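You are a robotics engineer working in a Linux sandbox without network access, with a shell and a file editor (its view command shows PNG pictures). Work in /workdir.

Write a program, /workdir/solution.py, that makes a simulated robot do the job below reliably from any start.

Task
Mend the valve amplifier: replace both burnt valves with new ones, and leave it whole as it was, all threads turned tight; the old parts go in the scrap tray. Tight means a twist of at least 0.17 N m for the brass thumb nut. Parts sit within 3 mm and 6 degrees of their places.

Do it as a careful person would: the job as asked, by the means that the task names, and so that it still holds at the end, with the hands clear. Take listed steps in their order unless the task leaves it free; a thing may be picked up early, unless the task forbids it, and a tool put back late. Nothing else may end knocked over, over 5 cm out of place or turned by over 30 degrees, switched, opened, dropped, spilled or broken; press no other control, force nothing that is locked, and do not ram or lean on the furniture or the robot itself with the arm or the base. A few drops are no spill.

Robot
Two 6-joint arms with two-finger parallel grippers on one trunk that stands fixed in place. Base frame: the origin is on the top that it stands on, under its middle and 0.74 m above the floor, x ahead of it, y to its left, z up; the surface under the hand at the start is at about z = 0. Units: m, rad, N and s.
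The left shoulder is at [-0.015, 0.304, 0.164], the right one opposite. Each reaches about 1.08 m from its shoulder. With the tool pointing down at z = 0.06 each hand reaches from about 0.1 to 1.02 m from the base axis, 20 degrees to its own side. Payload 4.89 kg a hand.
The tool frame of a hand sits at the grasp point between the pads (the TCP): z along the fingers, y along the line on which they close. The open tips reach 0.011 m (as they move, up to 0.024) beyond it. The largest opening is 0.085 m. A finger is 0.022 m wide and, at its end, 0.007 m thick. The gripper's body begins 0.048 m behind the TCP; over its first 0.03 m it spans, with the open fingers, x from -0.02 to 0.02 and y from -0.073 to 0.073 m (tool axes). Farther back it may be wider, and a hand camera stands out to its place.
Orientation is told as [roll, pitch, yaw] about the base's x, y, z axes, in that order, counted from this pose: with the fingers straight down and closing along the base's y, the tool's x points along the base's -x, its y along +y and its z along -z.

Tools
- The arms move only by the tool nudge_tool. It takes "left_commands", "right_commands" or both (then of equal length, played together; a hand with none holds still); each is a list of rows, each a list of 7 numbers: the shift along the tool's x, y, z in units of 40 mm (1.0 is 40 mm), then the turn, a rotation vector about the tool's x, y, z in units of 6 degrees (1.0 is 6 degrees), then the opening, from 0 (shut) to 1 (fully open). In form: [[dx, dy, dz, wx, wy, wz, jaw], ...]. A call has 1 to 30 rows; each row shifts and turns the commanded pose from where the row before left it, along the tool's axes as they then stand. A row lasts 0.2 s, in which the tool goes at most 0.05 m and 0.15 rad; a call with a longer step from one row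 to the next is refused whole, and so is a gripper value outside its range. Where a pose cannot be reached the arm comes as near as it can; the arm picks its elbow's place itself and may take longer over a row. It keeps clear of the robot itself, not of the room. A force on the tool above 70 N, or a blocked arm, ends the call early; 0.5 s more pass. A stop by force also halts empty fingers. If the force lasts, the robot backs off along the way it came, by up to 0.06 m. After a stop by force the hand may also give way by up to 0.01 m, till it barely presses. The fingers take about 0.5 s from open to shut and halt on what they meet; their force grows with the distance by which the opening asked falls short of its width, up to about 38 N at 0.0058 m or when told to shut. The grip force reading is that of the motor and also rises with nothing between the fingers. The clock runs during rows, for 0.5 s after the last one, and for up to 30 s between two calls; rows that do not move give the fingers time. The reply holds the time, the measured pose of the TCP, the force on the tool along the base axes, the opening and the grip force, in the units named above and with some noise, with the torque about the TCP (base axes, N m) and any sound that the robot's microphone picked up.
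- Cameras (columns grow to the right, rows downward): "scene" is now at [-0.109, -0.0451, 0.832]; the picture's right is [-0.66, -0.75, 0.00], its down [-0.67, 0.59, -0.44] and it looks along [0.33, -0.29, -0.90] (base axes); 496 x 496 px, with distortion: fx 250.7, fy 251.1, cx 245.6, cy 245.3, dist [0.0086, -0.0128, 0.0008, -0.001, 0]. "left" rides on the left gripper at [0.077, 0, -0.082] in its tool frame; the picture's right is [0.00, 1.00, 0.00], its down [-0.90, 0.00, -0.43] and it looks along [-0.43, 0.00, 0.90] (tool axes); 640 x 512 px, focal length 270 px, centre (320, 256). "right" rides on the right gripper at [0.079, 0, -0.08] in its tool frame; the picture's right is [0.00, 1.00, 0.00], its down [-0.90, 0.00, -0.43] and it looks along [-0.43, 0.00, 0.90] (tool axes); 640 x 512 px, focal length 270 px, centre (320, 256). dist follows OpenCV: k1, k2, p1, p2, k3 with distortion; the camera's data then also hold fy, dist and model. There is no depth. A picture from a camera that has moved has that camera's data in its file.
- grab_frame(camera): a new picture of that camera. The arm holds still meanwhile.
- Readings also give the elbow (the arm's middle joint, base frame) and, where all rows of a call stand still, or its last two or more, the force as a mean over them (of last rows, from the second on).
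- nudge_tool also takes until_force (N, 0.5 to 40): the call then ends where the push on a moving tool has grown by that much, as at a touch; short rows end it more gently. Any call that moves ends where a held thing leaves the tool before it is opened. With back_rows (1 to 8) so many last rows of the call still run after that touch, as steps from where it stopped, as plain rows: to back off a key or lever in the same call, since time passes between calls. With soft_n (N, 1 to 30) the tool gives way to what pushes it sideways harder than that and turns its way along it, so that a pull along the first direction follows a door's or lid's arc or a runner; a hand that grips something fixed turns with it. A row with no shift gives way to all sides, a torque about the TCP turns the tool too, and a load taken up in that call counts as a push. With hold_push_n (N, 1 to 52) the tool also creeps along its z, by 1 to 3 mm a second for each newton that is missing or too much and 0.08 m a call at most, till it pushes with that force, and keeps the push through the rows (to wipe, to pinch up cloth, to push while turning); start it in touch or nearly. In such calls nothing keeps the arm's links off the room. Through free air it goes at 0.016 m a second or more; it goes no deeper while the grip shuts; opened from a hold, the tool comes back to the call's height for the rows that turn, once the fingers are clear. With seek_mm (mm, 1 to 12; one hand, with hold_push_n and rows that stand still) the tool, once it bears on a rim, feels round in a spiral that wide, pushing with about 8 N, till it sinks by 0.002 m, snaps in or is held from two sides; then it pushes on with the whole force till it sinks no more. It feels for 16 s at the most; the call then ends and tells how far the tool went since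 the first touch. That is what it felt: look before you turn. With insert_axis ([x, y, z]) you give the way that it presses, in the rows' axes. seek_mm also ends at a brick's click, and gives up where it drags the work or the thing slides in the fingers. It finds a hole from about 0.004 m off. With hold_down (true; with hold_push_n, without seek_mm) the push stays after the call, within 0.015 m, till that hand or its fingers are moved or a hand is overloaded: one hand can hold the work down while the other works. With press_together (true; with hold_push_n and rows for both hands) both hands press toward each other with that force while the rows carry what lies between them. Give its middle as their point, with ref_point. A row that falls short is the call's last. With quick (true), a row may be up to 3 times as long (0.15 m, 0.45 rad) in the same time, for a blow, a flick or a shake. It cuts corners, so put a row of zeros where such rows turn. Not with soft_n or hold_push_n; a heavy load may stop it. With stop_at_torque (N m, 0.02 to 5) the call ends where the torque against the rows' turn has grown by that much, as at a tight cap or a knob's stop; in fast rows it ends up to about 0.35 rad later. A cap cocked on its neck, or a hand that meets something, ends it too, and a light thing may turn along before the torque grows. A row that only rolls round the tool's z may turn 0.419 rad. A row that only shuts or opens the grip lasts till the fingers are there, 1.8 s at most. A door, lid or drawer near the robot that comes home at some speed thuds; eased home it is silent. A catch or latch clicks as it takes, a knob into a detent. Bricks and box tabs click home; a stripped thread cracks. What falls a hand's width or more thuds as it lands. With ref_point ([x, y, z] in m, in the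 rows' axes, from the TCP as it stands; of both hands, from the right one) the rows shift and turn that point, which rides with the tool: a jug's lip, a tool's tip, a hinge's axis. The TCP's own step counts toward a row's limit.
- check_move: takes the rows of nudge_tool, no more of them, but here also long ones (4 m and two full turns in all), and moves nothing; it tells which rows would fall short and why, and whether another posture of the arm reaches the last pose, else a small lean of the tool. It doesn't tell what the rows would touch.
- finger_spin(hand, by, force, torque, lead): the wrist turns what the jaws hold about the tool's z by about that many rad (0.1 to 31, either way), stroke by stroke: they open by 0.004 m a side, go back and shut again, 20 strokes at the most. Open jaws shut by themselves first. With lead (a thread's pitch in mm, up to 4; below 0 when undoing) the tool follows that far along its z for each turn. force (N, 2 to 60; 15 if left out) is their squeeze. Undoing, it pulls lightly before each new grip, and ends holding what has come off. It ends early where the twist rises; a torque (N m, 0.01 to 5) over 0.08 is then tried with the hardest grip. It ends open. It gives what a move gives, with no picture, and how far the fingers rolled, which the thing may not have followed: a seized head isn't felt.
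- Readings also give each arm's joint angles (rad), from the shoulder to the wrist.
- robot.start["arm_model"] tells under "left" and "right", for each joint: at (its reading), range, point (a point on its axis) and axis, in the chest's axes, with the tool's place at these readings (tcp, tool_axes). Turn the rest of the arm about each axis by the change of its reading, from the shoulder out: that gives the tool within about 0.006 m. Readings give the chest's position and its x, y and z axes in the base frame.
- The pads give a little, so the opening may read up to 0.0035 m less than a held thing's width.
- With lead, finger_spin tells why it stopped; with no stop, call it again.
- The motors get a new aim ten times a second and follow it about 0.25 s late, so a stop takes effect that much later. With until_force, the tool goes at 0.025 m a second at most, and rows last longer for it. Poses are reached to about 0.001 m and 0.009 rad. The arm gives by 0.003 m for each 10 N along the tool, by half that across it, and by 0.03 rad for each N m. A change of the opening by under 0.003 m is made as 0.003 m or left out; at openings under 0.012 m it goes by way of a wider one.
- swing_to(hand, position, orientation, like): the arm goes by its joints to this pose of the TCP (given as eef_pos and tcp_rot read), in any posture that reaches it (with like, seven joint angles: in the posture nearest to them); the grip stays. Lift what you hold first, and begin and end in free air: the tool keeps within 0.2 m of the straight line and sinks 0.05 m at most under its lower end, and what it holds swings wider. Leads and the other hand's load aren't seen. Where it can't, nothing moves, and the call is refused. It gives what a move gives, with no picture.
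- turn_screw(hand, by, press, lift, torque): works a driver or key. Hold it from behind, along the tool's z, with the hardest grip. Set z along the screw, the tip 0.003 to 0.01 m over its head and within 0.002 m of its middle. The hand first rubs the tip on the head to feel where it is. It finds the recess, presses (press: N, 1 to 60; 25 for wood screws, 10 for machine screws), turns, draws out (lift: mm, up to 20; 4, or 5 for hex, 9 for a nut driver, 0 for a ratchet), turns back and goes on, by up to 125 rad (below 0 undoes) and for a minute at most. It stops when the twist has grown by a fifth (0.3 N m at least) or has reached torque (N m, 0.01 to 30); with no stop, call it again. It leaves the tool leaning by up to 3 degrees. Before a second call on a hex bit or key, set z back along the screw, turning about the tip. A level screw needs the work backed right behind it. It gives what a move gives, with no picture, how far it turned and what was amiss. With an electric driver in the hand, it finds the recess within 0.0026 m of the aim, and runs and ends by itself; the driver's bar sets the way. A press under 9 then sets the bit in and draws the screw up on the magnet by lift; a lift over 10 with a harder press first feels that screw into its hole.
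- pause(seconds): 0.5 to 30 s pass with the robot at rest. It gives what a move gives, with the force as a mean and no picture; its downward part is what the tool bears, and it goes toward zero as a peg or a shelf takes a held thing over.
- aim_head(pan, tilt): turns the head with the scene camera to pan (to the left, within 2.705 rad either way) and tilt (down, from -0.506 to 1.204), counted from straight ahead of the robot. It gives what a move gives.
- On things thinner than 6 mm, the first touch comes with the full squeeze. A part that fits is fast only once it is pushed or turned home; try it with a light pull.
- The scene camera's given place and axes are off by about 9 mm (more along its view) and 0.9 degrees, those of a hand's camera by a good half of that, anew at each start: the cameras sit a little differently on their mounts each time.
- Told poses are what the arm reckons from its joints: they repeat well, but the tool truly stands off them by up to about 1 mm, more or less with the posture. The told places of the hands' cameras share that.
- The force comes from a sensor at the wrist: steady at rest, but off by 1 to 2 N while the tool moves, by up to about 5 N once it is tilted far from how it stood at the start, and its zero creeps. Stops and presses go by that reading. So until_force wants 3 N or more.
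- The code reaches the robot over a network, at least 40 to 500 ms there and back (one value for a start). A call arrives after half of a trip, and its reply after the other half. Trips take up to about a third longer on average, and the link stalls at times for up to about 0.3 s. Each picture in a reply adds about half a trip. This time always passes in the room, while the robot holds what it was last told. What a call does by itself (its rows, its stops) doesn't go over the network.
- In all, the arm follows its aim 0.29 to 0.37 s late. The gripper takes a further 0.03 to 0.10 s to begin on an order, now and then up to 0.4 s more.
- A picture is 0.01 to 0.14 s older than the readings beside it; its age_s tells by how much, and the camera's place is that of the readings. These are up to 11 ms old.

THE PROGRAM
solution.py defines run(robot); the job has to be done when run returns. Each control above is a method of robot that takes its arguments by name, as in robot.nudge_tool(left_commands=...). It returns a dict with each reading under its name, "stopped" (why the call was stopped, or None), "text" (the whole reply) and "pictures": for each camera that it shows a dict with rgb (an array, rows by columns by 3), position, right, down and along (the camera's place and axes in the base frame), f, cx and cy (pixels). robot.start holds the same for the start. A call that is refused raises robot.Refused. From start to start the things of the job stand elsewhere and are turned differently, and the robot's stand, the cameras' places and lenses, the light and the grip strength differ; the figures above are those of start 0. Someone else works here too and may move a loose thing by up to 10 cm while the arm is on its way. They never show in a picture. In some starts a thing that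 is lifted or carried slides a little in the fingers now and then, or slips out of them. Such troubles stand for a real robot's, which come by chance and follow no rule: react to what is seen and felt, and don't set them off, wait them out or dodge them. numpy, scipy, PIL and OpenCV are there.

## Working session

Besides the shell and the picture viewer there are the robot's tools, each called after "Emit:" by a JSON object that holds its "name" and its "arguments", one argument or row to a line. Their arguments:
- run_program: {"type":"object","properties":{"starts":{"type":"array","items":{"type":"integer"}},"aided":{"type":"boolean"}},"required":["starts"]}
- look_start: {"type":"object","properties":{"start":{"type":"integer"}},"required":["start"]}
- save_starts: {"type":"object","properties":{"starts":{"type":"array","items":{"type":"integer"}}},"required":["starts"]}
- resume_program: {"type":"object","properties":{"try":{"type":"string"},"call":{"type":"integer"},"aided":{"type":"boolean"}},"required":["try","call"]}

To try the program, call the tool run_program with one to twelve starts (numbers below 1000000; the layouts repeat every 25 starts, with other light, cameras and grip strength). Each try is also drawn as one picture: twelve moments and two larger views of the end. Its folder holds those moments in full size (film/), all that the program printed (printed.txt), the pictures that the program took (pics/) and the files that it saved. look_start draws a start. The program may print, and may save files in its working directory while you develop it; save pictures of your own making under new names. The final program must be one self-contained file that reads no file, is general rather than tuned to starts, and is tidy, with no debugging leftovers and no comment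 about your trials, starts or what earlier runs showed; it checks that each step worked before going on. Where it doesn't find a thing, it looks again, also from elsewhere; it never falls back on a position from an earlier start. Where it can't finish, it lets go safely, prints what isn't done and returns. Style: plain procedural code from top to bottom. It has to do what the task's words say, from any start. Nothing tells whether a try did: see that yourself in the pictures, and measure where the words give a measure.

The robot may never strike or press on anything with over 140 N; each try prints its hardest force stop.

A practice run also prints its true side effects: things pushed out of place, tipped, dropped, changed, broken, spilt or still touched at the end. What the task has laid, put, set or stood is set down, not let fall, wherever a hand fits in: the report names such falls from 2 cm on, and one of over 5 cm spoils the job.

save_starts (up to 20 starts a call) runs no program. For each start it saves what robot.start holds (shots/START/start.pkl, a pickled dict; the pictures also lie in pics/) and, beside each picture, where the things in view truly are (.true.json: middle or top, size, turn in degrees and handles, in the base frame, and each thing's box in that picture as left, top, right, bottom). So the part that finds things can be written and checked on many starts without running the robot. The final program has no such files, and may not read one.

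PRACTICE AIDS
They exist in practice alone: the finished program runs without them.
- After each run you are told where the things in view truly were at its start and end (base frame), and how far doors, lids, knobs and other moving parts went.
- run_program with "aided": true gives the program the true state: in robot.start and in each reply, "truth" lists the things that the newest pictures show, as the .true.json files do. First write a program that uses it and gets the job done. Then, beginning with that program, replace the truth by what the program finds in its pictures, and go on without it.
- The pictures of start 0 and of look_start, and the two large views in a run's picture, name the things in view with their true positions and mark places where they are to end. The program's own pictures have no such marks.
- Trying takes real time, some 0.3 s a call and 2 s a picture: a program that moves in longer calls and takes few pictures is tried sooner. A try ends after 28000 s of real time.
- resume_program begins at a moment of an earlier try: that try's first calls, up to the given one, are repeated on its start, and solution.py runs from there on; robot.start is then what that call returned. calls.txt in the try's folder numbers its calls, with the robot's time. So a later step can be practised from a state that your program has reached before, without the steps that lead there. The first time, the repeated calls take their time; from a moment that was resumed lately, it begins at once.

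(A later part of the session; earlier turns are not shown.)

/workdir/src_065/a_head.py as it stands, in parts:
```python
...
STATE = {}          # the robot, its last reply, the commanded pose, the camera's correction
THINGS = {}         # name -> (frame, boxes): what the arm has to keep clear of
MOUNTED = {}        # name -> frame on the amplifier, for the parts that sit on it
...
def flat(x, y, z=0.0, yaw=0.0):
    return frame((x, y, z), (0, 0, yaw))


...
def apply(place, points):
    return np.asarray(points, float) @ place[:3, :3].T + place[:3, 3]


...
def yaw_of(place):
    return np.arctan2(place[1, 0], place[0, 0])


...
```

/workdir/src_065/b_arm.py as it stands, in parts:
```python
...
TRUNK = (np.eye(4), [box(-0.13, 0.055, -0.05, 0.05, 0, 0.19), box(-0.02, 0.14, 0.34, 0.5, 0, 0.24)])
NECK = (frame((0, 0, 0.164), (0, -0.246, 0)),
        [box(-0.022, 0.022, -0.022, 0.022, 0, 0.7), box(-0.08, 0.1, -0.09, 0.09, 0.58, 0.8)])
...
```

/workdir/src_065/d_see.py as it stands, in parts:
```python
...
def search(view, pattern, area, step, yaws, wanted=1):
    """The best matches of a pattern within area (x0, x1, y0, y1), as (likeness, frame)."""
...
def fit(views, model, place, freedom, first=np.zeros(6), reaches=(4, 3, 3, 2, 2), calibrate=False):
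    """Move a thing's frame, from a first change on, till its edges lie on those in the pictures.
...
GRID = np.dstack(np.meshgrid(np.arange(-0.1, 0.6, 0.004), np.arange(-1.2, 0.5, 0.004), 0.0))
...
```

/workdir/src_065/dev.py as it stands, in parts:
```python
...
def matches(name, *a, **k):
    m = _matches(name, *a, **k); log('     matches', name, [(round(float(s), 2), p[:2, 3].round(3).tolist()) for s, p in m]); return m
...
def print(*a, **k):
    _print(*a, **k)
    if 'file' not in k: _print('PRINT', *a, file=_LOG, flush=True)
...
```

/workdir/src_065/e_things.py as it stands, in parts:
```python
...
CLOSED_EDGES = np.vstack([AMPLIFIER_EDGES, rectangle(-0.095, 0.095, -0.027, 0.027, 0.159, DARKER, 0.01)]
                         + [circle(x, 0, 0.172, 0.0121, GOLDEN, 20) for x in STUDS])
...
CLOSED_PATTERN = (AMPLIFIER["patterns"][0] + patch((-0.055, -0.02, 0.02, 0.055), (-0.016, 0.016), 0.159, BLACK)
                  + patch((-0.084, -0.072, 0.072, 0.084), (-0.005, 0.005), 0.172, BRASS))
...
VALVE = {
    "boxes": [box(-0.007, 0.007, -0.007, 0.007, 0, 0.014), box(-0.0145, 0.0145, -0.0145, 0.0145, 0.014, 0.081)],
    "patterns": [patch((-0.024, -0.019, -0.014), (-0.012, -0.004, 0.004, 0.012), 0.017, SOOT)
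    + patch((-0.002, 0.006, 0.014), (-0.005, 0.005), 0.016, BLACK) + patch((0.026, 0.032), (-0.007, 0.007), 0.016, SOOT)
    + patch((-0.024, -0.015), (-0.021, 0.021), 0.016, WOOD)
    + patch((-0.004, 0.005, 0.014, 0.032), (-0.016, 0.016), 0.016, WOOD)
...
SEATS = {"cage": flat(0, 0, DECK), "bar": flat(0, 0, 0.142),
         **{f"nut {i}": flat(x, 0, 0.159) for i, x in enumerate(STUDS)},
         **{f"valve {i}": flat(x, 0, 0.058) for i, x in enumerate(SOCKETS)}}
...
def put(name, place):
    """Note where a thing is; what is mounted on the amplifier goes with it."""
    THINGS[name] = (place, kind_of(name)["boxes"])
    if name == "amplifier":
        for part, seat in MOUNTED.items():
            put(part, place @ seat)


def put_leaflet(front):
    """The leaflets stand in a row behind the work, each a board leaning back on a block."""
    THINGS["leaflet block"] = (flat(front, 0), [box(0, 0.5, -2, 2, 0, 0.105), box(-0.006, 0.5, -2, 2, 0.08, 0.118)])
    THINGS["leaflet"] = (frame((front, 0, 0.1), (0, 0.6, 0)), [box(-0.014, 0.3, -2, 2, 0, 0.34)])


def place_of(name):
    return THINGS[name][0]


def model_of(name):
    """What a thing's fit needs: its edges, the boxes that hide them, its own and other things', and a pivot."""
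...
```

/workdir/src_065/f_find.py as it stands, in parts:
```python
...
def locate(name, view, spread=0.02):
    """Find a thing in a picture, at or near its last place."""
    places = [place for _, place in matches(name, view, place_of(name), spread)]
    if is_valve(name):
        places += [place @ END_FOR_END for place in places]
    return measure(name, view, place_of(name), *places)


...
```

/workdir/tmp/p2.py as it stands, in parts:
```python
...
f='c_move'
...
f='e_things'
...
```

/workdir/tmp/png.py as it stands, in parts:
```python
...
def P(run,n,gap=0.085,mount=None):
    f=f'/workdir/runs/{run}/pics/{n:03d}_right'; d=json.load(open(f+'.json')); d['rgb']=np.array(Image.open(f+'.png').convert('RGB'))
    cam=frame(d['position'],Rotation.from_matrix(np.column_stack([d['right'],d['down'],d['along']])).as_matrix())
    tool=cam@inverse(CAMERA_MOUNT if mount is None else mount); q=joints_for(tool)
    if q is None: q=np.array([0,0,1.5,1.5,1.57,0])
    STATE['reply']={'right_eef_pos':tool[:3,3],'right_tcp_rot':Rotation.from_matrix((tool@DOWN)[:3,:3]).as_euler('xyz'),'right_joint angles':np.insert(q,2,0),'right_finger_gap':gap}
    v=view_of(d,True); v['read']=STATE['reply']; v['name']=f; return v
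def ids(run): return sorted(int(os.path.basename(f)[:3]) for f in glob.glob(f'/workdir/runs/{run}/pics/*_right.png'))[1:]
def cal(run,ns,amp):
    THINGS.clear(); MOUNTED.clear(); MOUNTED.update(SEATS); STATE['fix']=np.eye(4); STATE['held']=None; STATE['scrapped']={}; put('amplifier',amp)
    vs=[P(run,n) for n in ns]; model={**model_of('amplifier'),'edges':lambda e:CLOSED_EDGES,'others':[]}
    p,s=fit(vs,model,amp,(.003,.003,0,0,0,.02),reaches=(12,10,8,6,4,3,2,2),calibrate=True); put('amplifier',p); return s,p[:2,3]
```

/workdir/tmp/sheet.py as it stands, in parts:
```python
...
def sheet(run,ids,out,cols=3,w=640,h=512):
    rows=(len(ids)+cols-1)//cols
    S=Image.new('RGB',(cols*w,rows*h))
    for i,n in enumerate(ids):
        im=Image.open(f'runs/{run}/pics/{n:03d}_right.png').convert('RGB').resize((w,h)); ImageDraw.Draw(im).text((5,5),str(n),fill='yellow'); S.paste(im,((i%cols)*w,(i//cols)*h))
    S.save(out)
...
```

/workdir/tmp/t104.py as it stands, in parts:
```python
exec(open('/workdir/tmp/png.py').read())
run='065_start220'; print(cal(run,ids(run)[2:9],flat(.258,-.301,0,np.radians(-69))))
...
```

```bash
cd /workdir && cat runs/065_start233/printed.txt; wc -l runs/065_start233/calls.txt; tail -120 runs/065_start233/calls.txt | cut -c1-170; ls runs/065_start233 runs/065_start233/film; cat tmp/sheet.py
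```

```text
plug_in: the hand cannot get at the spare 1
plug_in: the hand cannot get at the spare 1
plug_in: the hand cannot get at the spare 1
plug_in: the hand cannot get at the spare 1
plug_in: the hand cannot get at the spare 1
plug_in: the hand cannot get at the spare 1
plug_in: the hand cannot get at the spare 1
Stopped: plug_in failed again and again. Not done: swap valves, close amplifier, slide amplifier back, draw hand back
400 runs/065_start233/calls.txt
281 906.9 s grab_frame
282 908.0 s nudge_tool
283 909.5 s nudge_tool
284 911.3 s nudge_tool
285 912.4 s nudge_tool
286 914.3 s nudge_tool
287 915.5 s nudge_tool
288 918.6 s nudge_tool
289 918.7 s check_move
290 922.4 s nudge_tool
291 923.6 s nudge_tool
292 923.7 s grab_frame
293 929.7 s nudge_tool
294 930.1 s check_move
295 936.8 s nudge_tool
296 939.6 s nudge_tool
297 940.7 s nudge_tool
298 940.8 s grab_frame
299 942.0 s nudge_tool
300 944.5 s nudge_tool
301 946.3 s nudge_tool
302 947.4 s nudge_tool
303 949.1 s nudge_tool
304 949.3 s check_move
305 952.0 s nudge_tool
306 953.1 s nudge_tool
307 953.2 s grab_frame
308 954.9 s nudge_tool
309 958.4 s nudge_tool
310 959.3 s nudge_tool
311 960.3 s nudge_tool
312 966.6 s nudge_tool
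313 968.6 s nudge_tool
314 970.5 s nudge_tool
315 970.6 s check_move
316 975.2 s nudge_tool
317 980.7 s nudge_tool
318 983.1 s check_move
319 986.0 s nudge_tool
320 987.1 s nudge_tool
321 987.2 s grab_frame
322 987.6 s check_move
323 989.4 s nudge_tool
324 990.5 s nudge_tool
325 990.6 s grab_frame
326 991.2 s check_move
327 994.3 s nudge_tool
328 995.4 s nudge_tool
329 995.5 s grab_frame
330 996.2 s check_move
331 1001.7 s nudge_tool
332 1002.8 s nudge_tool
333 1002.9 s grab_frame
334 1003.5 s check_move
335 1010.2 s nudge_tool
336 1011.8 s nudge_tool
337 1012.9 s nudge_tool
338 1013.0 s grab_frame
339 1013.6 s check_move
340 1020.4 s nudge_tool
341 1024.1 s nudge_tool
342 1025.2 s nudge_tool
343 1025.3 s grab_frame
344 1025.9 s check_move
345 1031.2 s nudge_tool
346 1032.3 s nudge_tool
347 1032.4 s grab_frame
348 1033.2 s check_move
349 1036.4 s nudge_tool
350 1037.5 s nudge_tool
351 1037.6 s grab_frame
352 1038.3 s check_move
353 1043.8 s nudge_tool
354 1045.0 s nudge_tool
355 1045.1 s grab_frame
356 1045.7 s check_move
357 1052.5 s nudge_tool
358 1054.0 s nudge_tool
359 1055.1 s nudge_tool
360 1055.2 s grab_frame
361 1055.9 s check_move
362 1062.6 s nudge_tool
363 1066.3 s nudge_tool
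364 1067.4 s nudge_tool
365 1067.5 s grab_frame
366 1068.2 s check_move
367 1073.6 s nudge_tool
368 1074.7 s nudge_tool
369 1074.8 s grab_frame
370 1075.7 s check_move
371 1078.8 s nudge_tool
372 1080.0 s nudge_tool
373 1080.1 s grab_frame
374 1095.4 s check_move
375 1102.1 s nudge_tool
376 1104.4 s nudge_tool
377 1105.6 s nudge_tool
378 1105.7 s grab_frame
379 1107.0 s nudge_tool
380 1110.4 s nudge_tool
381 1112.1 s nudge_tool
382 1114.2 s nudge_tool
383 1116.2 s nudge_tool
384 1118.1 s nudge_tool
385 1119.3 s nudge_tool
386 1119.3 s grab_frame
387 1120.0 s check_move
388 1126.3 s nudge_tool
389 1127.4 s nudge_tool
390 1127.5 s grab_frame
391 1129.0 s nudge_tool
392 1132.1 s nudge_tool
393 1133.9 s nudge_tool
394 1135.9 s nudge_tool
395 1137.9 s nudge_tool
396 1139.8 s nudge_tool
397 1140.9 s nudge_tool
398 1141.0 s grab_frame
399 1150.3 s nudge_tool
400 1164.5 s nudge_tool
runs/065_start233:
calls.txt
film
film.png
pics
printed.txt
solution.py

runs/065_start233/film:
00_0s.png
01_22s.png
02_48s.png
03_76s.png
04_105s.png
05_162s.png
06_236s.png
07_361s.png
08_574s.png
09_771s.png
10_955s.png
11_1164s.png
import sys
from PIL import Image, ImageDraw
def sheet(run,ids,out,cols=3,w=640,h=512):
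    rows=(len(ids)+cols-1)//cols
    S=Image.new('RGB',(cols*w,rows*h))
    for i,n in enumerate(ids):
        im=Image.open(f'runs/{run}/pics/{n:03d}_right.png').convert('RGB').resize((w,h)); ImageDraw.Draw(im).text((5,5),str(n),fill='yellow'); S.paste(im,((i%cols)*w,(i//cols)*h))
    S.save(out)
if __name__=='__main__': sheet(sys.argv[1],[int(a) for a in sys.argv[2:]],'tmp/sheet.png')
```

```bash
cd /workdir && cat src/d_see.py; sed -n 1,40p src/f_find.py
```

```text
# ---------------------------------------------------------------- seeing

def view_of(picture, on_hand):
    """A picture with its camera's frame, how far away the right arm is in it, and a mask of the rest."""
    axes = Rotation.from_matrix(np.column_stack([picture["right"], picture["down"], picture["along"]]))
    rgb = np.float32(picture["rgb"])
    view = {"told": frame(picture["position"], axes.as_matrix()), "on_hand": on_hand, "tool": measured(), "rgb": rgb,
            "open": np.ones(rgb.shape[:2], np.float32), "dist": picture.get("dist"),
            "focus": np.array([picture["f"], picture.get("fy", picture["f"])]),
            "middle": np.array([picture["cx"], picture["cy"]]) - 0.5}
    tools, links, radii, _ = arm_balls(np.delete(reading("joint angles"), 2))
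    hand = hand_balls(float(reading("finger_gap")))[10:]
    centres = np.vstack([links[0, :40], apply(tools[0], hand[:, :3])]) - camera_of(view)[:3, 3]
    radii = np.r_[radii[:40] - 0.005, hand[:, 3] + 0.002]
    depth = rays_of(view) @ centres.T
    inside = radii ** 2 + depth ** 2 - np.sum(centres ** 2, 1)
    depth = np.where((depth > 0) & (inside > 0), depth - np.sqrt(np.abs(inside)), 9).min(2)
    view["depth"] = cv2.resize(np.float32(depth), rgb.shape[1::-1], interpolation=cv2.INTER_NEAREST)
    return masked(view, depth < 9)


def camera_of(view, fix=None):
    return view["told"] @ (STATE["fix"] if fix is None else fix) if view["on_hand"] else view["told"]


def rays_of(view):
    """Directions of sight on a coarse grid over the picture."""
    rows, columns = view["open"].shape
    rays = np.dstack(np.meshgrid(np.arange(1.5, columns, 4), np.arange(1.5, rows, 4)))
    rays = np.dstack([(rays - view["middle"]) / view["focus"], np.ones(rays.shape[:2])])
    return rays / np.linalg.norm(rays, axis=2, keepdims=True) @ camera_of(view)[:3, :3].T


def masked(view, hidden):
    shown = cv2.resize(np.float32(~hidden), view["open"].shape[::-1], interpolation=cv2.INTER_NEAREST)
    return {**view, "open": view["open"] * shown}


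def without(view, things, level=0.0):
    """The view with these things masked out, where they stand above this height."""
    eye, rays = camera_of(view)[:3, 3], rays_of(view)
    far = eye + rays * ((eye[2] - level - 0.004 * (level > 0.002)) / np.maximum(-rays[..., 2:], 0.1))
    for place, boxes in things:
        view = masked(view, behind(eye, far, place, [bounds + [[-0.003], [0.003]] for bounds in boxes]))
    return view


def project(view, points, fix=None):
    local = apply(inverse(camera_of(view, fix)), points)
    ray = local[..., :2] / np.maximum(local[..., 2:], 1e-3)
    if view["dist"] is not None:
        square = np.minimum(np.sum(ray ** 2, -1, keepdims=True), 3)
        ray = ray * (1 + view["dist"][0] * square + view["dist"][1] * square ** 2)
    return ray * view["focus"] + view["middle"]


def sample(image, pixels):
    """The image at these pixels; 0 outside."""
    flat_list = np.float32(pixels).reshape(-1, 2)
    padded = np.pad(flat_list, ((0, -len(flat_list) % 1024), (0, 0))).reshape(-1, 1024, 2)
    values = cv2.remap(image, padded, None, cv2.INTER_LINEAR)
    return values.reshape(-1, *image.shape[2:])[:len(flat_list)].reshape(pixels.shape[:-1] + image.shape[2:])


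def behind(eye, points, place, boxes):
    """Which of the points a thing's boxes hide from an eye."""
    start, ends = apply(inverse(place), eye), apply(inverse(place), points)
    way = ends - start + 1e-9
    hidden = np.zeros(points.shape[:-1], bool)
    for low, high in boxes:
        a, b = (low + 0.0005 - start) / way, (high - 0.0005 - start) / way
        hidden |= np.maximum(np.minimum(a, b).max(-1), 0) < np.minimum(np.maximum(a, b).min(-1), 1)
    return hidden


def in_sight(view, points, things):
    eye = camera_of(view)[:3, 3]
    seen = sample(view["depth"], project(view, points)) > np.linalg.norm(points - eye, axis=-1) + 0.02
    for place, boxes in things:
        seen &= ~behind(eye, points, place, boxes)
    return seen


def patch(x, y, z, colour):
    """Rows (x, y, z, r, g, b) of a colour pattern."""
    return [(a, b, z, *colour) for a in np.atleast_1d(x) for b in np.atleast_1d(y)]


def shades(rgb, colours):
    """Lab values for matching with these colours, without glare; where they are equally red, without shadow too."""
    if np.ptp(colours[:, 0]) == 0:
        rgb = np.minimum(rgb * colours[0, 0] / np.maximum(rgb[..., :1], 30), 255)
    return cv2.cvtColor(np.float32(np.minimum(rgb, colours.max(0)) / 255), cv2.COLOR_RGB2Lab)


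def likeness(view, pattern, spots):
    """How well the picture matches a pattern laid at each (x, y, yaw), from -1 to 1."""
    pattern = np.array(pattern)
    ground = spots[:, :1] + 1j * spots[:, 1:2] + np.exp(1j * spots[:, 2:]) * (pattern[:, 0] + 1j * pattern[:, 1])
    pixels = project(view, np.dstack([ground.real, ground.imag, 0 * ground.real + pattern[:, 2]]))
    weight = np.float32(sample(view["open"], pixels) > 0.99)[..., None]
    count = weight.sum(1, keepdims=True) + 1e-6
    labs = [shades(rgb, pattern[:, 3:]) for rgb in (sample(view["rgb"], pixels), pattern[None, :, 3:])]
    seen, wanted = [weight * (lab - (weight * lab).sum(1, keepdims=True) / count) for lab in labs]
    shared, mine, theirs = [np.sum(a * b, (1, 2)) for a, b in ((seen, wanted), (seen, seen), (wanted, wanted))]
    strength = np.sqrt(np.maximum(mine, 0.5 * theirs) * theirs) + 1e-6
    return shared / strength * np.minimum(count.ravel() / len(pattern) + 0.2, 1)


def search(view, pattern, area, step, yaws, wanted=1):
    """The best matches of a pattern within area (x0, x1, y0, y1), as (likeness, frame)."""
    spots = np.array(np.meshgrid(np.arange(*area[:2], step), np.arange(*area[2:], step), yaws)).reshape(3, -1).T
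    spots = spots[sample(view["open"], project(view, spots * [1, 1, 0] + UP * pattern[0][2])) > 0]
    if not len(spots):
        return []
    scores = np.concatenate([likeness(view, pattern, part) for part in np.array_split(spots, len(spots) // 8000 + 1)])
    steps = np.array([step, step, np.ptp(yaws) / len(yaws)])
    around = np.array(np.meshgrid(*[np.linspace(-1, 1, 5)] * 3)).reshape(3, -1).T * steps
    matches = []
    for _ in range(wanted + 2):
        spot = spots[scores.argmax()]
        scores[np.linalg.norm(spots[:, :2] - spot[:2], axis=1) < 0.025] = -1
        for scale in (0.8, 0.4, 0.2):
            near = likeness(view, pattern, spot + around * scale)
            spot = spot + around[near.argmax()] * scale
        if all(np.linalg.norm(place[:2, 3] - spot[:2]) > 0.025 for _, place in matches):
            matches.append((near.max(), flat(spot[0], spot[1], 0, spot[2])))
    return sorted(matches, key=lambda match: -match[0])[:wanted]


def edge(start, end, count, contrast):
    """Rows (point, direction, colour step from its right side to its left) along a straight edge."""
    points = np.linspace(start, end, count + 2)[1:-1]
    return np.hstack([points, np.tile([*np.subtract(end, start), *contrast], (count, 1))])


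def rectangle(x0, x1, y0, y1, z, contrast, spacing=0.005):
    ends = np.array([[x0, y0, z], [x1, y0, z], [x1, y1, z], [x0, y1, z], [x0, y0, z]])
    return np.vstack([edge(a, b, int(np.linalg.norm(b - a) / spacing), contrast) for a, b in zip(ends, ends[1:])])


def circle(x, y, z, radius, contrast, count=24):
    angle = np.arange(count) * 2 * np.pi / count
    spokes = np.c_[np.cos(angle), np.sin(angle), 0 * angle]
    return np.hstack([[x, y, z] + radius * spokes, np.cross(UP, spokes), np.tile(contrast, (count, 1))])


def ring(x, y, z, radius, colour, count):
    return [(*row[:3], *colour) for row in circle(x, y, z, radius, colour, count)]


def edges_at(place, edges):
    return np.hstack([apply(place, edges[:, :3]), edges[:, 3:6] @ place[:3, :3].T, edges[:, 6:]])


def normals(view, place, edges, fix=None):
    """The pixels of edges, and the directions across them."""
    pixels = project(view, apply(place, edges[:, :3]), fix)
    along = project(view, apply(place, edges[:, :3] + 1e-4 * edges[:, 3:6]), fix) - pixels
    return pixels, along[:, ::-1] * [1, -1] / (np.linalg.norm(along, axis=1, keepdims=True) + 1e-12)


def contrast_of(steps, edges):
    """How much of these colour steps, given per edge, is of the sort that the edge has."""
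    size = np.linalg.norm(edges[:, 6:9], axis=1, keepdims=True)
    shared = np.einsum("ijk,ik->ij", steps, edges[:, 6:9]) / (size + 1e-9)
    return np.where(size > 0, shared, np.linalg.norm(steps, axis=2))


def find_edges(view, place, edges, reach, fix):
    """For each model edge: the pixel where the picture has it, its normal and its strength."""
    pixels, normal = normals(view, place, edges, fix)
    offsets = np.arange(-reach - 1.5, reach + 1.6, 0.5)
    line = pixels[:, None] + normal[:, None] * offsets[:, None]
    colours = sum(sample(view["rgb"], line + side * normal[:, None, ::-1] * [-1, 1]) for side in (-1.2, 0, 1.2)) / 3
    slope = contrast_of(colours[:, 4:] - colours[:, :-4], edges)
    offsets = offsets[2:-2]
    peak = (np.sqrt(np.maximum(slope, 0)) * np.exp(-0.5 * (offsets / reach) ** 2))[:, 1:-1].argmax(1) + 1
    rows = np.arange(len(edges))
    for _ in range(2):
        peak = np.clip(peak + np.argmax([slope[rows, peak + side] for side in (-1, 0, 1)], 0) - 1, 1, len(offsets) - 2)
    a, b, c = (slope[rows, peak + side] for side in (-1, 0, 1))
    offset = offsets[peak] + 0.25 * np.clip((a - c) / np.minimum(a - 2 * b + c, -1e-6), -1, 1)
    return pixels + normal * offset[:, None], normal, np.where((b >= a) & (b >= c), b, 0)


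def visible_edges(view, model, place, fix=None):
    edges = model["edges"](apply(inverse(place), camera_of(view, fix)[:3, 3]))
    return edges[in_sight(view, apply(place, edges[:, :3]), [(place, model["boxes"]), *model["others"]])]


def moved(place, model, by):
    return place @ model["pivot"] @ frame(by[:3], by[3:6]) @ inverse(model["pivot"])


def scan(views, model, place, spans):
    """Try all shifts and turns up to spans; returns how well the best one fits the pictures, and that one."""
    changes = np.array(list(product(*[np.linspace(-span, span, 15 if span else 1) for span in spans])))
    places = np.array([moved(place, model, by) for by in changes])
    scores, count = 0, 0
    for view in views:
        edges = visible_edges(view, model, place)
        if len(edges) >= 10:
            pixels = project(view, edges[:, :3] @ places[:, :3, :3].transpose(0, 2, 1) + places[:, None, :3, 3])
            across = 2.2 * normals(view, place, edges)[1]
            steps = sample(view["rgb"], pixels + across) - sample(view["rgb"], pixels - across)
            scores, count = scores + np.tanh(contrast_of(steps.swapaxes(0, 1), edges) / 50).sum(0), count + len(edges)
    if count < 10 * len(views):
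        return 0.0, np.zeros(6)
    best = np.argmax(scores / count - 0.03 * np.sum((changes / np.maximum(spans, 1e-9)) ** 2, axis=1))
    return scores[best] / count, changes[best]


def fit(views, model, place, freedom, first=np.zeros(6), reaches=(4, 3, 3, 2, 2), calibrate=False):
    """Move a thing's frame, from a first change on, till its edges lie on those in the pictures.

    freedom is how far it may be off along and about the axes of the model's pivot. With calibrate,
    the hand camera's mounting is fitted too. Returns the frame and the share of the visible edges
    that were found where they belong.
    """
    scale = np.r_[freedom, np.array([0.005, 0.005, 0.005, 0.01, 0.01, 0.01]) * calibrate]
    free = np.flatnonzero(scale)
    change = np.r_[first, np.zeros(6)]

    def frames(values):
        return moved(place, model, values), STATE["fix"] @ frame(values[6:9], values[9:])

    def misses(values):
        now, fix = frames(values)
        return np.concatenate([np.sum((project(view, apply(now, points), fix) - pixels) * normal, 1)
                               for view, points, pixels, normal, _ in found])

    for reach in reaches:
        now, fix = frames(change)
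        seen = [(view, visible_edges(view, model, now, fix)) for view in views]
        found = [(view, edges[:, :3], *find_edges(view, now, edges, reach, fix)) for view, edges in seen if len(edges)]
        if not found:
            return place, 0.0
        trust = np.clip((np.concatenate([item[4] for item in found]) - 5) / 20, 0, 1)
        for _ in range(3):
            miss = misses(change)
            slopes = np.array([misses(change + 1e-3 * scale * np.eye(12)[i]) - miss for i in free]).T * 1e3
            weighted = slopes.T * trust / (1 + (miss / max(0.25 * reach, 0.8)) ** 2)
            change[free] -= scale[free] * np.linalg.solve(weighted @ slopes + np.eye(len(free)),
                                                          weighted @ miss + change[free] / scale[free])
    miss = misses(change)
    now, STATE["fix"] = frames(change)
    return now, np.sum((np.abs(miss) < 1.3) & (trust > 0.1)) / max(len(trust), 20)


GRID = np.dstack(np.meshgrid(np.arange(-0.1, 0.6, 0.004), np.arange(-1.2, 0.5, 0.004), 0.0))


def bare_wood(view):
    """For each cell of the bench: how near a view shows it, whether as plain wood, whether with a lead or the like."""
    rgb = cv2.GaussianBlur(view["rgb"], (0, 0), 1.0) + 1
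    red, green, blue = rgb.transpose(2, 0, 1)
    warm = (red > 1.15 * green) & (green > 1.4 * blue) & (red > 110)
    usual = np.median(rgb[warm], axis=0) if warm.any() else np.array(WOOD)
    tint = green / red - usual[1] / usual[0]
    glare = (red > 0.95 * usual[0]) & (tint > 0)
    wood = glare | (red > 0.42 * usual[0]) & (np.abs(tint) < 0.1) & (blue / red < usual[2] / usual[0] + 0.17)
    steep = cv2.morphologyEx(np.log(green), cv2.MORPH_GRADIENT, np.ones((3, 3))) > 0.22
    slim = cv2.morphologyEx((green + blue) / red, cv2.MORPH_TOPHAT, np.ones((13, 13))) > 0.2
    pixels = project(view, GRID)
    shown = sample(view["open"], pixels) > 0.99
    nearness = shown / np.linalg.norm(GRID - camera_of(view)[:3, 3], axis=2)
    return nearness, shown * sample(np.float32(wood & ~steep), pixels), shown * sample(np.float32(slim), pixels)


def map_bench(views):
    """Note how far each cell of the bench is from odds and ends, and from anything not seen to be free."""
    nearness, wood, slim = np.stack([bare_wood(without(view, THINGS.values())) for view in views], axis=1)
    slim = np.take_along_axis(slim, nearness.argmax(0)[None], 0)[0] > 0.5
    wood = np.sum(wood * nearness ** 3, 0) > 0.35 * np.sum(nearness ** 3, 0)
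    wood = (cv2.medianBlur(np.uint8(wood), 3) > 0) & ~slim | STATE["vacated"]
    known = np.zeros_like(wood)
    for place, boxes in THINGS.values():
        known |= box_distance(GRID + 0.003 * UP, place, boxes) < 0.03
    STATE["clutter"], STATE["unsure"] = distances(wood | known), distances(wood)


def distances(free):
    return cv2.distanceTransform(np.uint8(free), cv2.DIST_L2, 5) * 0.004


def note_vacated(place, boxes):
    """The bench is free where a thing has been taken away."""
    STATE["vacated"] |= box_distance(GRID + 0.01 * UP, place, boxes) < 0.012
    for name in ("clutter", "unsure"):
        STATE[name] = distances((STATE[name] > 0) | STATE["vacated"])


def bench_distance(name, points):
    return sample(STATE[name], (points[..., :2] - GRID[0, 0, :2]) / 0.004)


# ---------------------------------------------------------------- finding the things

def look():
    play([STATE["tool"]] * 2)
    return view_of(STATE["robot"].grab_frame(camera="right")["pictures"]["right"], True)


def shows(tool, point, others):
    """Whether the camera would see a point from this tool frame."""
    joints, camera = joints_for(tool), tool @ CAMERA_MOUNT
    x, y, depth = apply(inverse(camera), point)
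    if joints is None or abs(x) > 0.8 * depth or not -0.7 * depth < y < 0.15 * depth:
        return False
    _, centres, radii, link = arm_balls(joints)
    sight = np.linspace(camera[:3, 3], point, 20)
    blocked = np.linalg.norm(sight[:, None] - centres[0, link < 5], axis=2) < radii[link < 5] + 0.01
    return not blocked.any() and not any(behind(sight[0], sight[-1:], *thing)[0] for thing in others)


def views_of(point, height, others=()):
    """Look at a point from one side after another, from about this height above it."""
    bearing = np.arctan2(*(point[:2] - FOOT)[::-1])
    stands = ((0, 0, 0), (0.06, 0, 0), (0, 0.06, 0), (0.11, 0.06, 0), (-0.06, 0.06, 0), (0, 0, -0.4), (0, 0, 0.4))
    for yaw in bearing + np.array([0, -1.4, 1.4, -2.6, 2.6]):
        for out, up, lean in stands:
            x, y, z = point + [out * np.cos(bearing), out * np.sin(bearing), 0]
            tool = backed(from_above(x, y, z, yaw, lean), height + up) @ frame((-0.02, 0, 0))
            if shows(tool, point, others) and travel(tool):
                yield look()
                break


def matches(name, view, around, spread, wanted=3, leeway=0.0):
    """Where a picture shows something like this thing near a frame and at its height, as (likeness, frame)."""
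    kind = kind_of(name)
    ground = around @ inverse(kind["rest"])
    x, y, z = ground[:3, 3]
    yaws = yaw_of(ground) + np.arange(-kind["period"] / 2, kind["period"] / 2 + 1e-3, 0.17)
    view, area = without(view, model_of(name)["others"], z), (x - spread, x + spread, y - spread, y + spread)
    colours = {WOOD: MOSS} if abs(z - TRAY_FLOOR) < 0.0015 else {}
```

```bash
cd /workdir && ls runs/065_start233/pics | grep right.png | tr '\n' ' '; sed -n 1,110p runs/065_start233/calls.txt | awk '{print $1,$2,$4}' | grep -v nudge | tr '\n' ';'; cat tmp/base.py
```

```text
000_right.png 006_right.png 010_right.png 015_right.png 021_right.png 026_right.png 031_right.png 036_right.png 042_right.png 048_right.png 054_right.png 059_right.png 064_right.png 069_right.png 074_right.png 079_right.png 086_right.png 096_right.png 100_right.png 105_right.png 110_right.png 119_right.png 124_right.png 133_right.png 137_right.png 146_right.png 152_right.png 156_right.png 161_right.png 174_right.png 182_right.png 196_right.png 204_right.png 211_right.png 216_right.png 224_right.png 231_right.png 235_right.png 244_right.png 248_right.png 257_right.png 265_right.png 269_right.png 278_right.png 285_right.png 289_right.png 299_right.png 307_right.png 321_right.png 332_right.png 338_right.png 347_right.png 362_right.png 366_right.png 370_right.png 374_right.png 380_right.png 385_right.png 389_right.png 393_right.png 397_right.png 402_right.png 408_right.png 412_right.png 416_right.png 421_right.png 429_right.png 434_right.png 442_right.png 2 4.1 check_move;5 7.2 grab_frame;6 8.2 check_move;9 11.1 grab_frame;10 11.4 check_move;13 15.9 grab_frame;14 16.2 check_move;17 23.2 grab_frame;18 23.6 check_move;21 28.8 grab_frame;22 29.0 check_move;25 33.8 grab_frame;26 34.0 check_move;29 41.4 grab_frame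;30 41.6 check_move;34 51.1 grab_frame;35 51.4 check_move;39 63.0 grab_frame;40 63.5 check_move;43 71.5 grab_frame;44 71.7 check_move;47 76.1 grab_frame;48 81.2 check_move;51 85.5 grab_frame;52 85.8 check_move;55 92.5 grab_frame;56 99.1 check_move;59 103.1 grab_frame;60 104.6 check_move;63 109.2 grab_frame;64 136.5 check_move;68 147.0 grab_frame;76 162.3 grab_frame;77 162.9 check_move;80 167.1 grab_frame;81 167.4 check_move;84 174.1 grab_frame;85 195.3 check_move;88 201.5 grab_frame;96 216.3 grab_frame;97 217.0 check_move;100 224.2 grab_frame;108 237.7 grab_frame;109 238.4 check_move;import pickle,glob,os,sys,time
for f in ('a_head','b_arm','c_move','d_see','e_things','f_find','g_hand','h_job'):
    if os.path.exists(f'/workdir/src/{f}.py'): exec(open(f'/workdir/src/{f}.py').read().replace('    now, STATE["fix"] = frames(change)\n','    now, STATE["fix"] = frames(change); STATE["dev"] = (found, miss, trust)\n'))
np.set_printoptions(precision=4,suppress=True,linewidth=200)
STATE['margin']=.015; STATE['fix']=np.eye(4); STATE['held']=None
def L(f): return pickle.load(open(f,'rb'))
def V(f):
    d=L(f); STATE['reply']=d['read']; v=view_of(d,'scene' not in f and 'left' not in f); v['truth']=d['truth']; v['name']=f; v['tool']=measured(); v['read']=d['read']; return v
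def TR(s):
    T=[]
    for f in glob.glob(f'/workdir/sv/{s}/*.pkl'):
        for t in L(f)['truth']:
            if 'centre' in t and not any(t['name']==o['name'] and np.linalg.norm(np.subtract(t['centre'],o['centre']))<.015 for o in T): T.append(t)
    return T
def amp_true(T):
    c=[t for t in T if t['name']=='valve cage'][0]; return flat(*c['centre'][:2],0,np.radians(c['yaw']))
def show(views,sc=1,crop=None,cols=2,out='tmp/a.png',dev=True):
    ims=[]; k=0; found,miss,trust=STATE['dev']
    for v in views:
        im=cv2.resize(np.uint8(v['rgb'][:,:,::-1]*(0.6+0.4*v['open'][...,None])),None,fx=sc,fy=sc,interpolation=cv2.INTER_CUBIC); k=0
        for w,pts,px,n,st in found:
            if w is v:
                for p,nn,m,t in zip(px,n,miss[k:],trust[k:]):
                    q=(p+nn*m+.5)*sc-.5; cv2.circle(im,tuple(int(round(a*16)) for a in q),16,(0,255,0) if abs(m)<1.3 and t>.1 else (0,0,255),-1,16,4)
            k+=len(pts)
        if crop: im=im[int(crop[1]*sc):int(crop[3]*sc),int(crop[0]*sc):int(crop[2]*sc)]
        ims.append(im)
    if out is None: return ims
    sheet(ims,cols,out)
def sheet(ims,cols,out='tmp/a.png'):
    H=max(i.shape[0] for i in ims); W=max(i.shape[1] for i in ims)
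    ims=[cv2.copyMakeBorder(i,0,H-i.shape[0],0,W-i.shape[1],0) for i in ims]
    while len(ims)%cols: ims.append(ims[0]*0)
    cv2.imwrite(out,np.vstack([np.hstack(ims[i:i+cols]) for i in range(0,len(ims),cols)]))
def W(run,n,cam='right'):
    """a view of a logged run, with the state as it was"""
    d=L(glob.glob(f'/workdir/runs/{run}/v{n:03d}_*.pkl')[0]); THINGS.clear(); THINGS.update(d['THINGS']); MOUNTED.clear(); MOUNTED.update(d['MOUNTED']); STATE.update(d['STATE'])
    return V(glob.glob(f'/workdir/runs/{run}/v{n:03d}_*.pkl')[0])
def zoom(v,point,s,out=360,gamma=1,pts=None,label=None):
    c=project(v,np.array(point,float)); k=out/(2*s); A=np.float32([[k,0,out/2-k*c[0]],[0,k,out/2-k*c[1]]])
    im=cv2.warpAffine(np.uint8(255*(v['rgb'][:,:,::-1]/255)**gamma),A,(out,out),flags=cv2.INTER_CUBIC)
    if pts is not None:
        for q in project(v,np.array(pts))@A[:,:2].T+A[:,2]: cv2.circle(im,tuple(int(round(a*16)) for a in q),14,(0,255,0),-1,16,4)
    if label: cv2.putText(im,str(label),(4,16),0,.5,(255,255,255),1)
    return im
def near(v,word,p):
    return min([t for t in v['truth'] if word in t['name'] and 'centre' in t and 'holder' not in t['name']],key=lambda t:np.linalg.norm(np.subtract(t['centre'],p)))
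```

View /workdir/runs/065_start233/film.png

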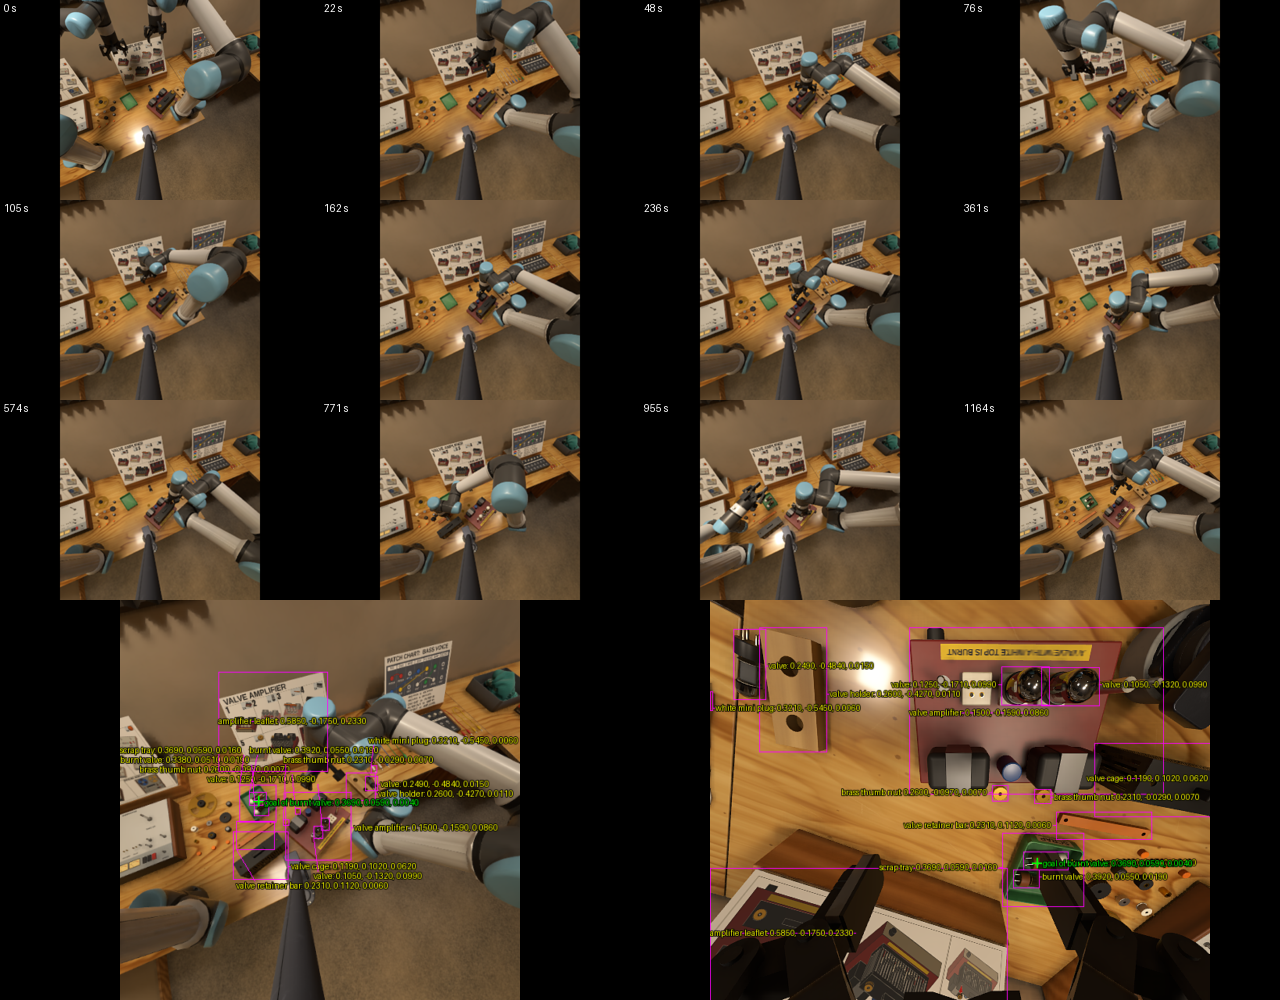

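```bash
cd /workdir && python - <<'E'
exec(open('tmp/sheet.py').read().split("if __name__")[0])
sheet('065_start233',[69,74,79,362,366,370,374,380,385,421,429,434],'tmp/sheet.png',cols=4,w=480,h=384)
E
```

```text
(no output)
```

View /workdir/tmp/sheet.png

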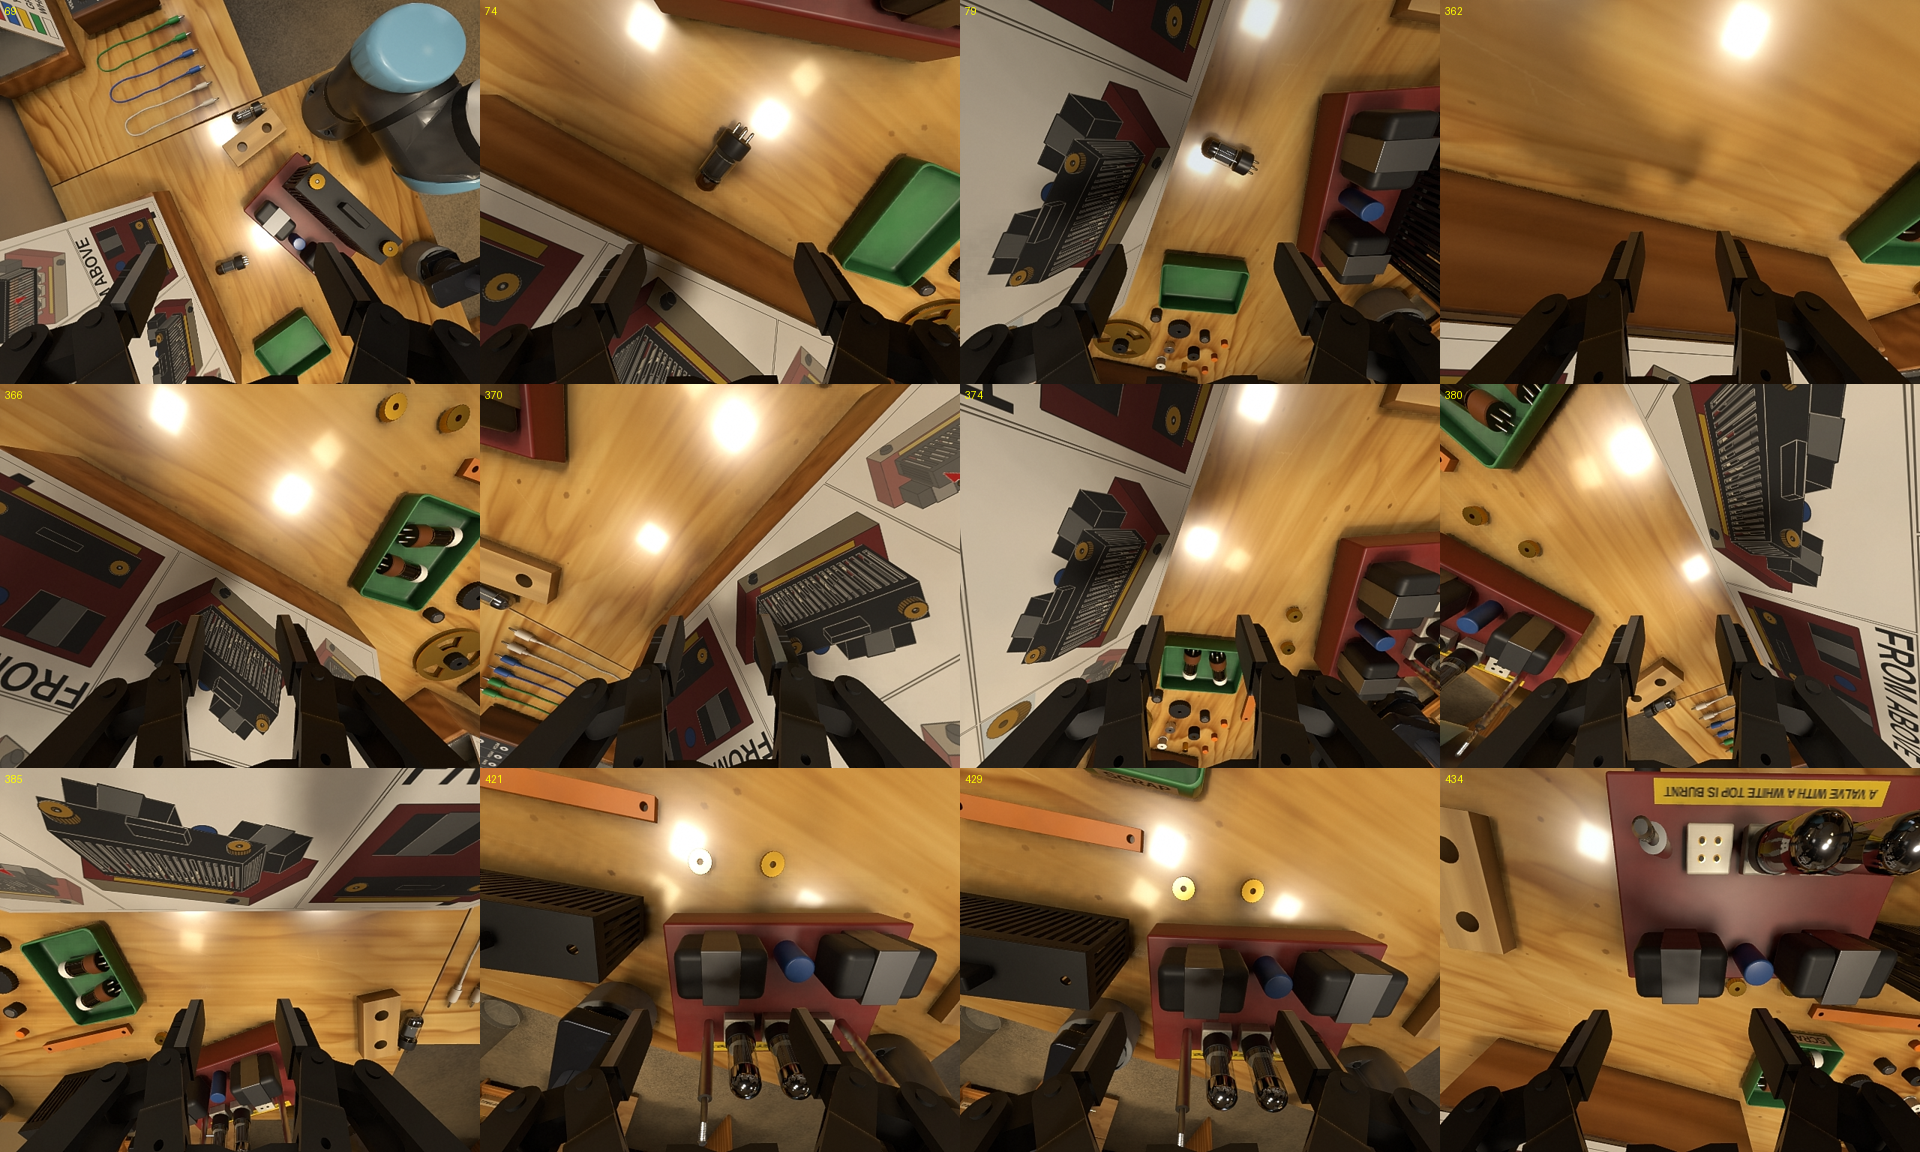

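```bash
cd /workdir && cat > tmp/t233.py <<'E'
exec(open('tmp/png.py').read())
run='065_start233'; I=ids(run)
STATE.update({"clutter": np.ones(GRID.shape[:2], np.float32), "vacated": False, "blocked": [], "scrapped": {}})
v=P(run,I[1]); f=search(v, CLOSED_PATTERN, (0.1, 0.44, -0.9, 0.1), 0.012, np.radians(np.arange(-180, 180, 10))); print(f[0][0], f[0][1][:2,3], np.degrees(yaw_of(f[0][1])))
MOUNTED.update(SEATS); put('amplifier',f[0][1]); model={**model_of('amplifier'),'edges':lambda e:CLOSED_EDGES,'others':[]}
vs=[P(run,n) for n in I[1:9]]
p,s=fit(vs,model,f[0][1],(0.02,0.02,0,0,0,.1),reaches=(14,12,10,8,6,4,3,2,2),calibrate=True); put('amplifier',p); print(s,p[:2,3],np.degrees(yaw_of(p)))
THINGS.update(trunk=TRUNK, neck=NECK); put_leaflet(0.44)
put('tray',flat(.369,.059,0,0)); put('holder',flat(.26,-.427,0,np.radians(-75)))
views=[P(run,n) for n in (10,15,21,64,69)]
around = flat(0.28, place_of("amplifier")[1, 3] - 0.17) @ VALVE["rest"]
found = [match for view in views for match in matches("spare", view, around, 0.24, 4)]
found=sorted(found,key=lambda m:-m[0])
for s,p in found: print(round(s,2), apply(p,(0,0,.045)), np.degrees(np.arctan2(p[1,2],p[0,2])))
put('spare 0',found[0][1]); print(locate('spare 0',P(run,74),.03), apply(place_of('spare 0'),(0,0,.045)))
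for s,p in found[1:]:
    put('spare 1',p); print(round(s,2),locate('spare 1',P(run,79),.03), apply(place_of('spare 1'),(0,0,.045)))
pickle.dump((STATE['fix'],),open('tmp/fix233.pkl','wb'))
E
time python tmp/t233.py
```

```text
0.82106376 [ 0.1924 -0.234 ] -66.11111111111111
0.9389671361502347 [ 0.1877 -0.2299] -64.92769092864842
0.95 [ 0.4185 -0.1752  0.0154] -2.0950560772980276
0.92 [ 0.4178 -0.1752  0.0154] -1.8318051984541348
0.89 [ 0.4212 -0.1788  0.0154] -2.7795083622921455
0.86 [ 0.2561 -0.4815  0.0154] 2.2222583357417967
0.86 [ 0.2568 -0.4837  0.0154] 0.3268520080657772
0.83 [ 0.4218 -0.1713  0.0154] 14.542399465635928
0.77 [ 0.2552 -0.4856  0.0154] -173.10282697429005
0.75 [ 0.1111 -0.3774  0.0154] -63.11660979331211
0.73 [ 0.1258 -0.41    0.0154] -84.49258115543611
0.72 [ 0.2553 -0.481   0.0154] 10.067134525289767
0.71 [ 0.1253 -0.4331  0.0154] -91.38975418114607
0.71 [ 0.1226 -0.4401  0.0154] -100.18233353453205
0.7 [ 0.1874 -0.5388  0.0154] -83.5448779915981
0.68 [ 0.1163 -0.3772  0.0154] 110.3130691890437
0.66 [ 0.2887 -0.4665  0.0154] 40.23568524079976
0.65 [ 0.1195 -0.3874  0.0154] -50.2699669057302
0.65 [ 0.1238 -0.4051  0.0154] -82.59717482776009
0.62 [ 0.3906 -0.1822  0.0154] -156.4653714313561
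0.59 [ 0.1126 -0.3795  0.0154] -61.9056557506302
0.59 [ 0.3257 -0.6333  0.0154] -98.97137949185014
True [ 0.4238 -0.1755  0.0151]
0.92 True [ 0.4235 -0.1759  0.0151]
0.89 True [ 0.4236 -0.1761  0.0153]
0.86 False [ 0.2561 -0.4815  0.0154]
0.86 False [ 0.2568 -0.4837  0.0154]
0.83 True [ 0.4234 -0.1741  0.0153]
0.77 False [ 0.2552 -0.4856  0.0154]
0.75 False [ 0.1111 -0.3774  0.0154]
0.73 False [ 0.1258 -0.41    0.0154]
0.72 False [ 0.2553 -0.481   0.0154]
0.71 False [ 0.1253 -0.4331  0.0154]
0.71 False [ 0.1226 -0.4401  0.0154]
0.7 False [ 0.1874 -0.5388  0.0154]
0.68 False [ 0.1163 -0.3772  0.0154]
0.66 False [ 0.2887 -0.4665  0.0154]
0.65 False [ 0.1195 -0.3874  0.0154]
0.65 False [ 0.1238 -0.4051  0.0154]
0.62 False [ 0.3906 -0.1822  0.0154]
0.59 False [ 0.1126 -0.3795  0.0154]
0.59 False [ 0.3257 -0.6333  0.0154]
real	0m10.705s
user	0m10.431s
sys	0m0.934s
```

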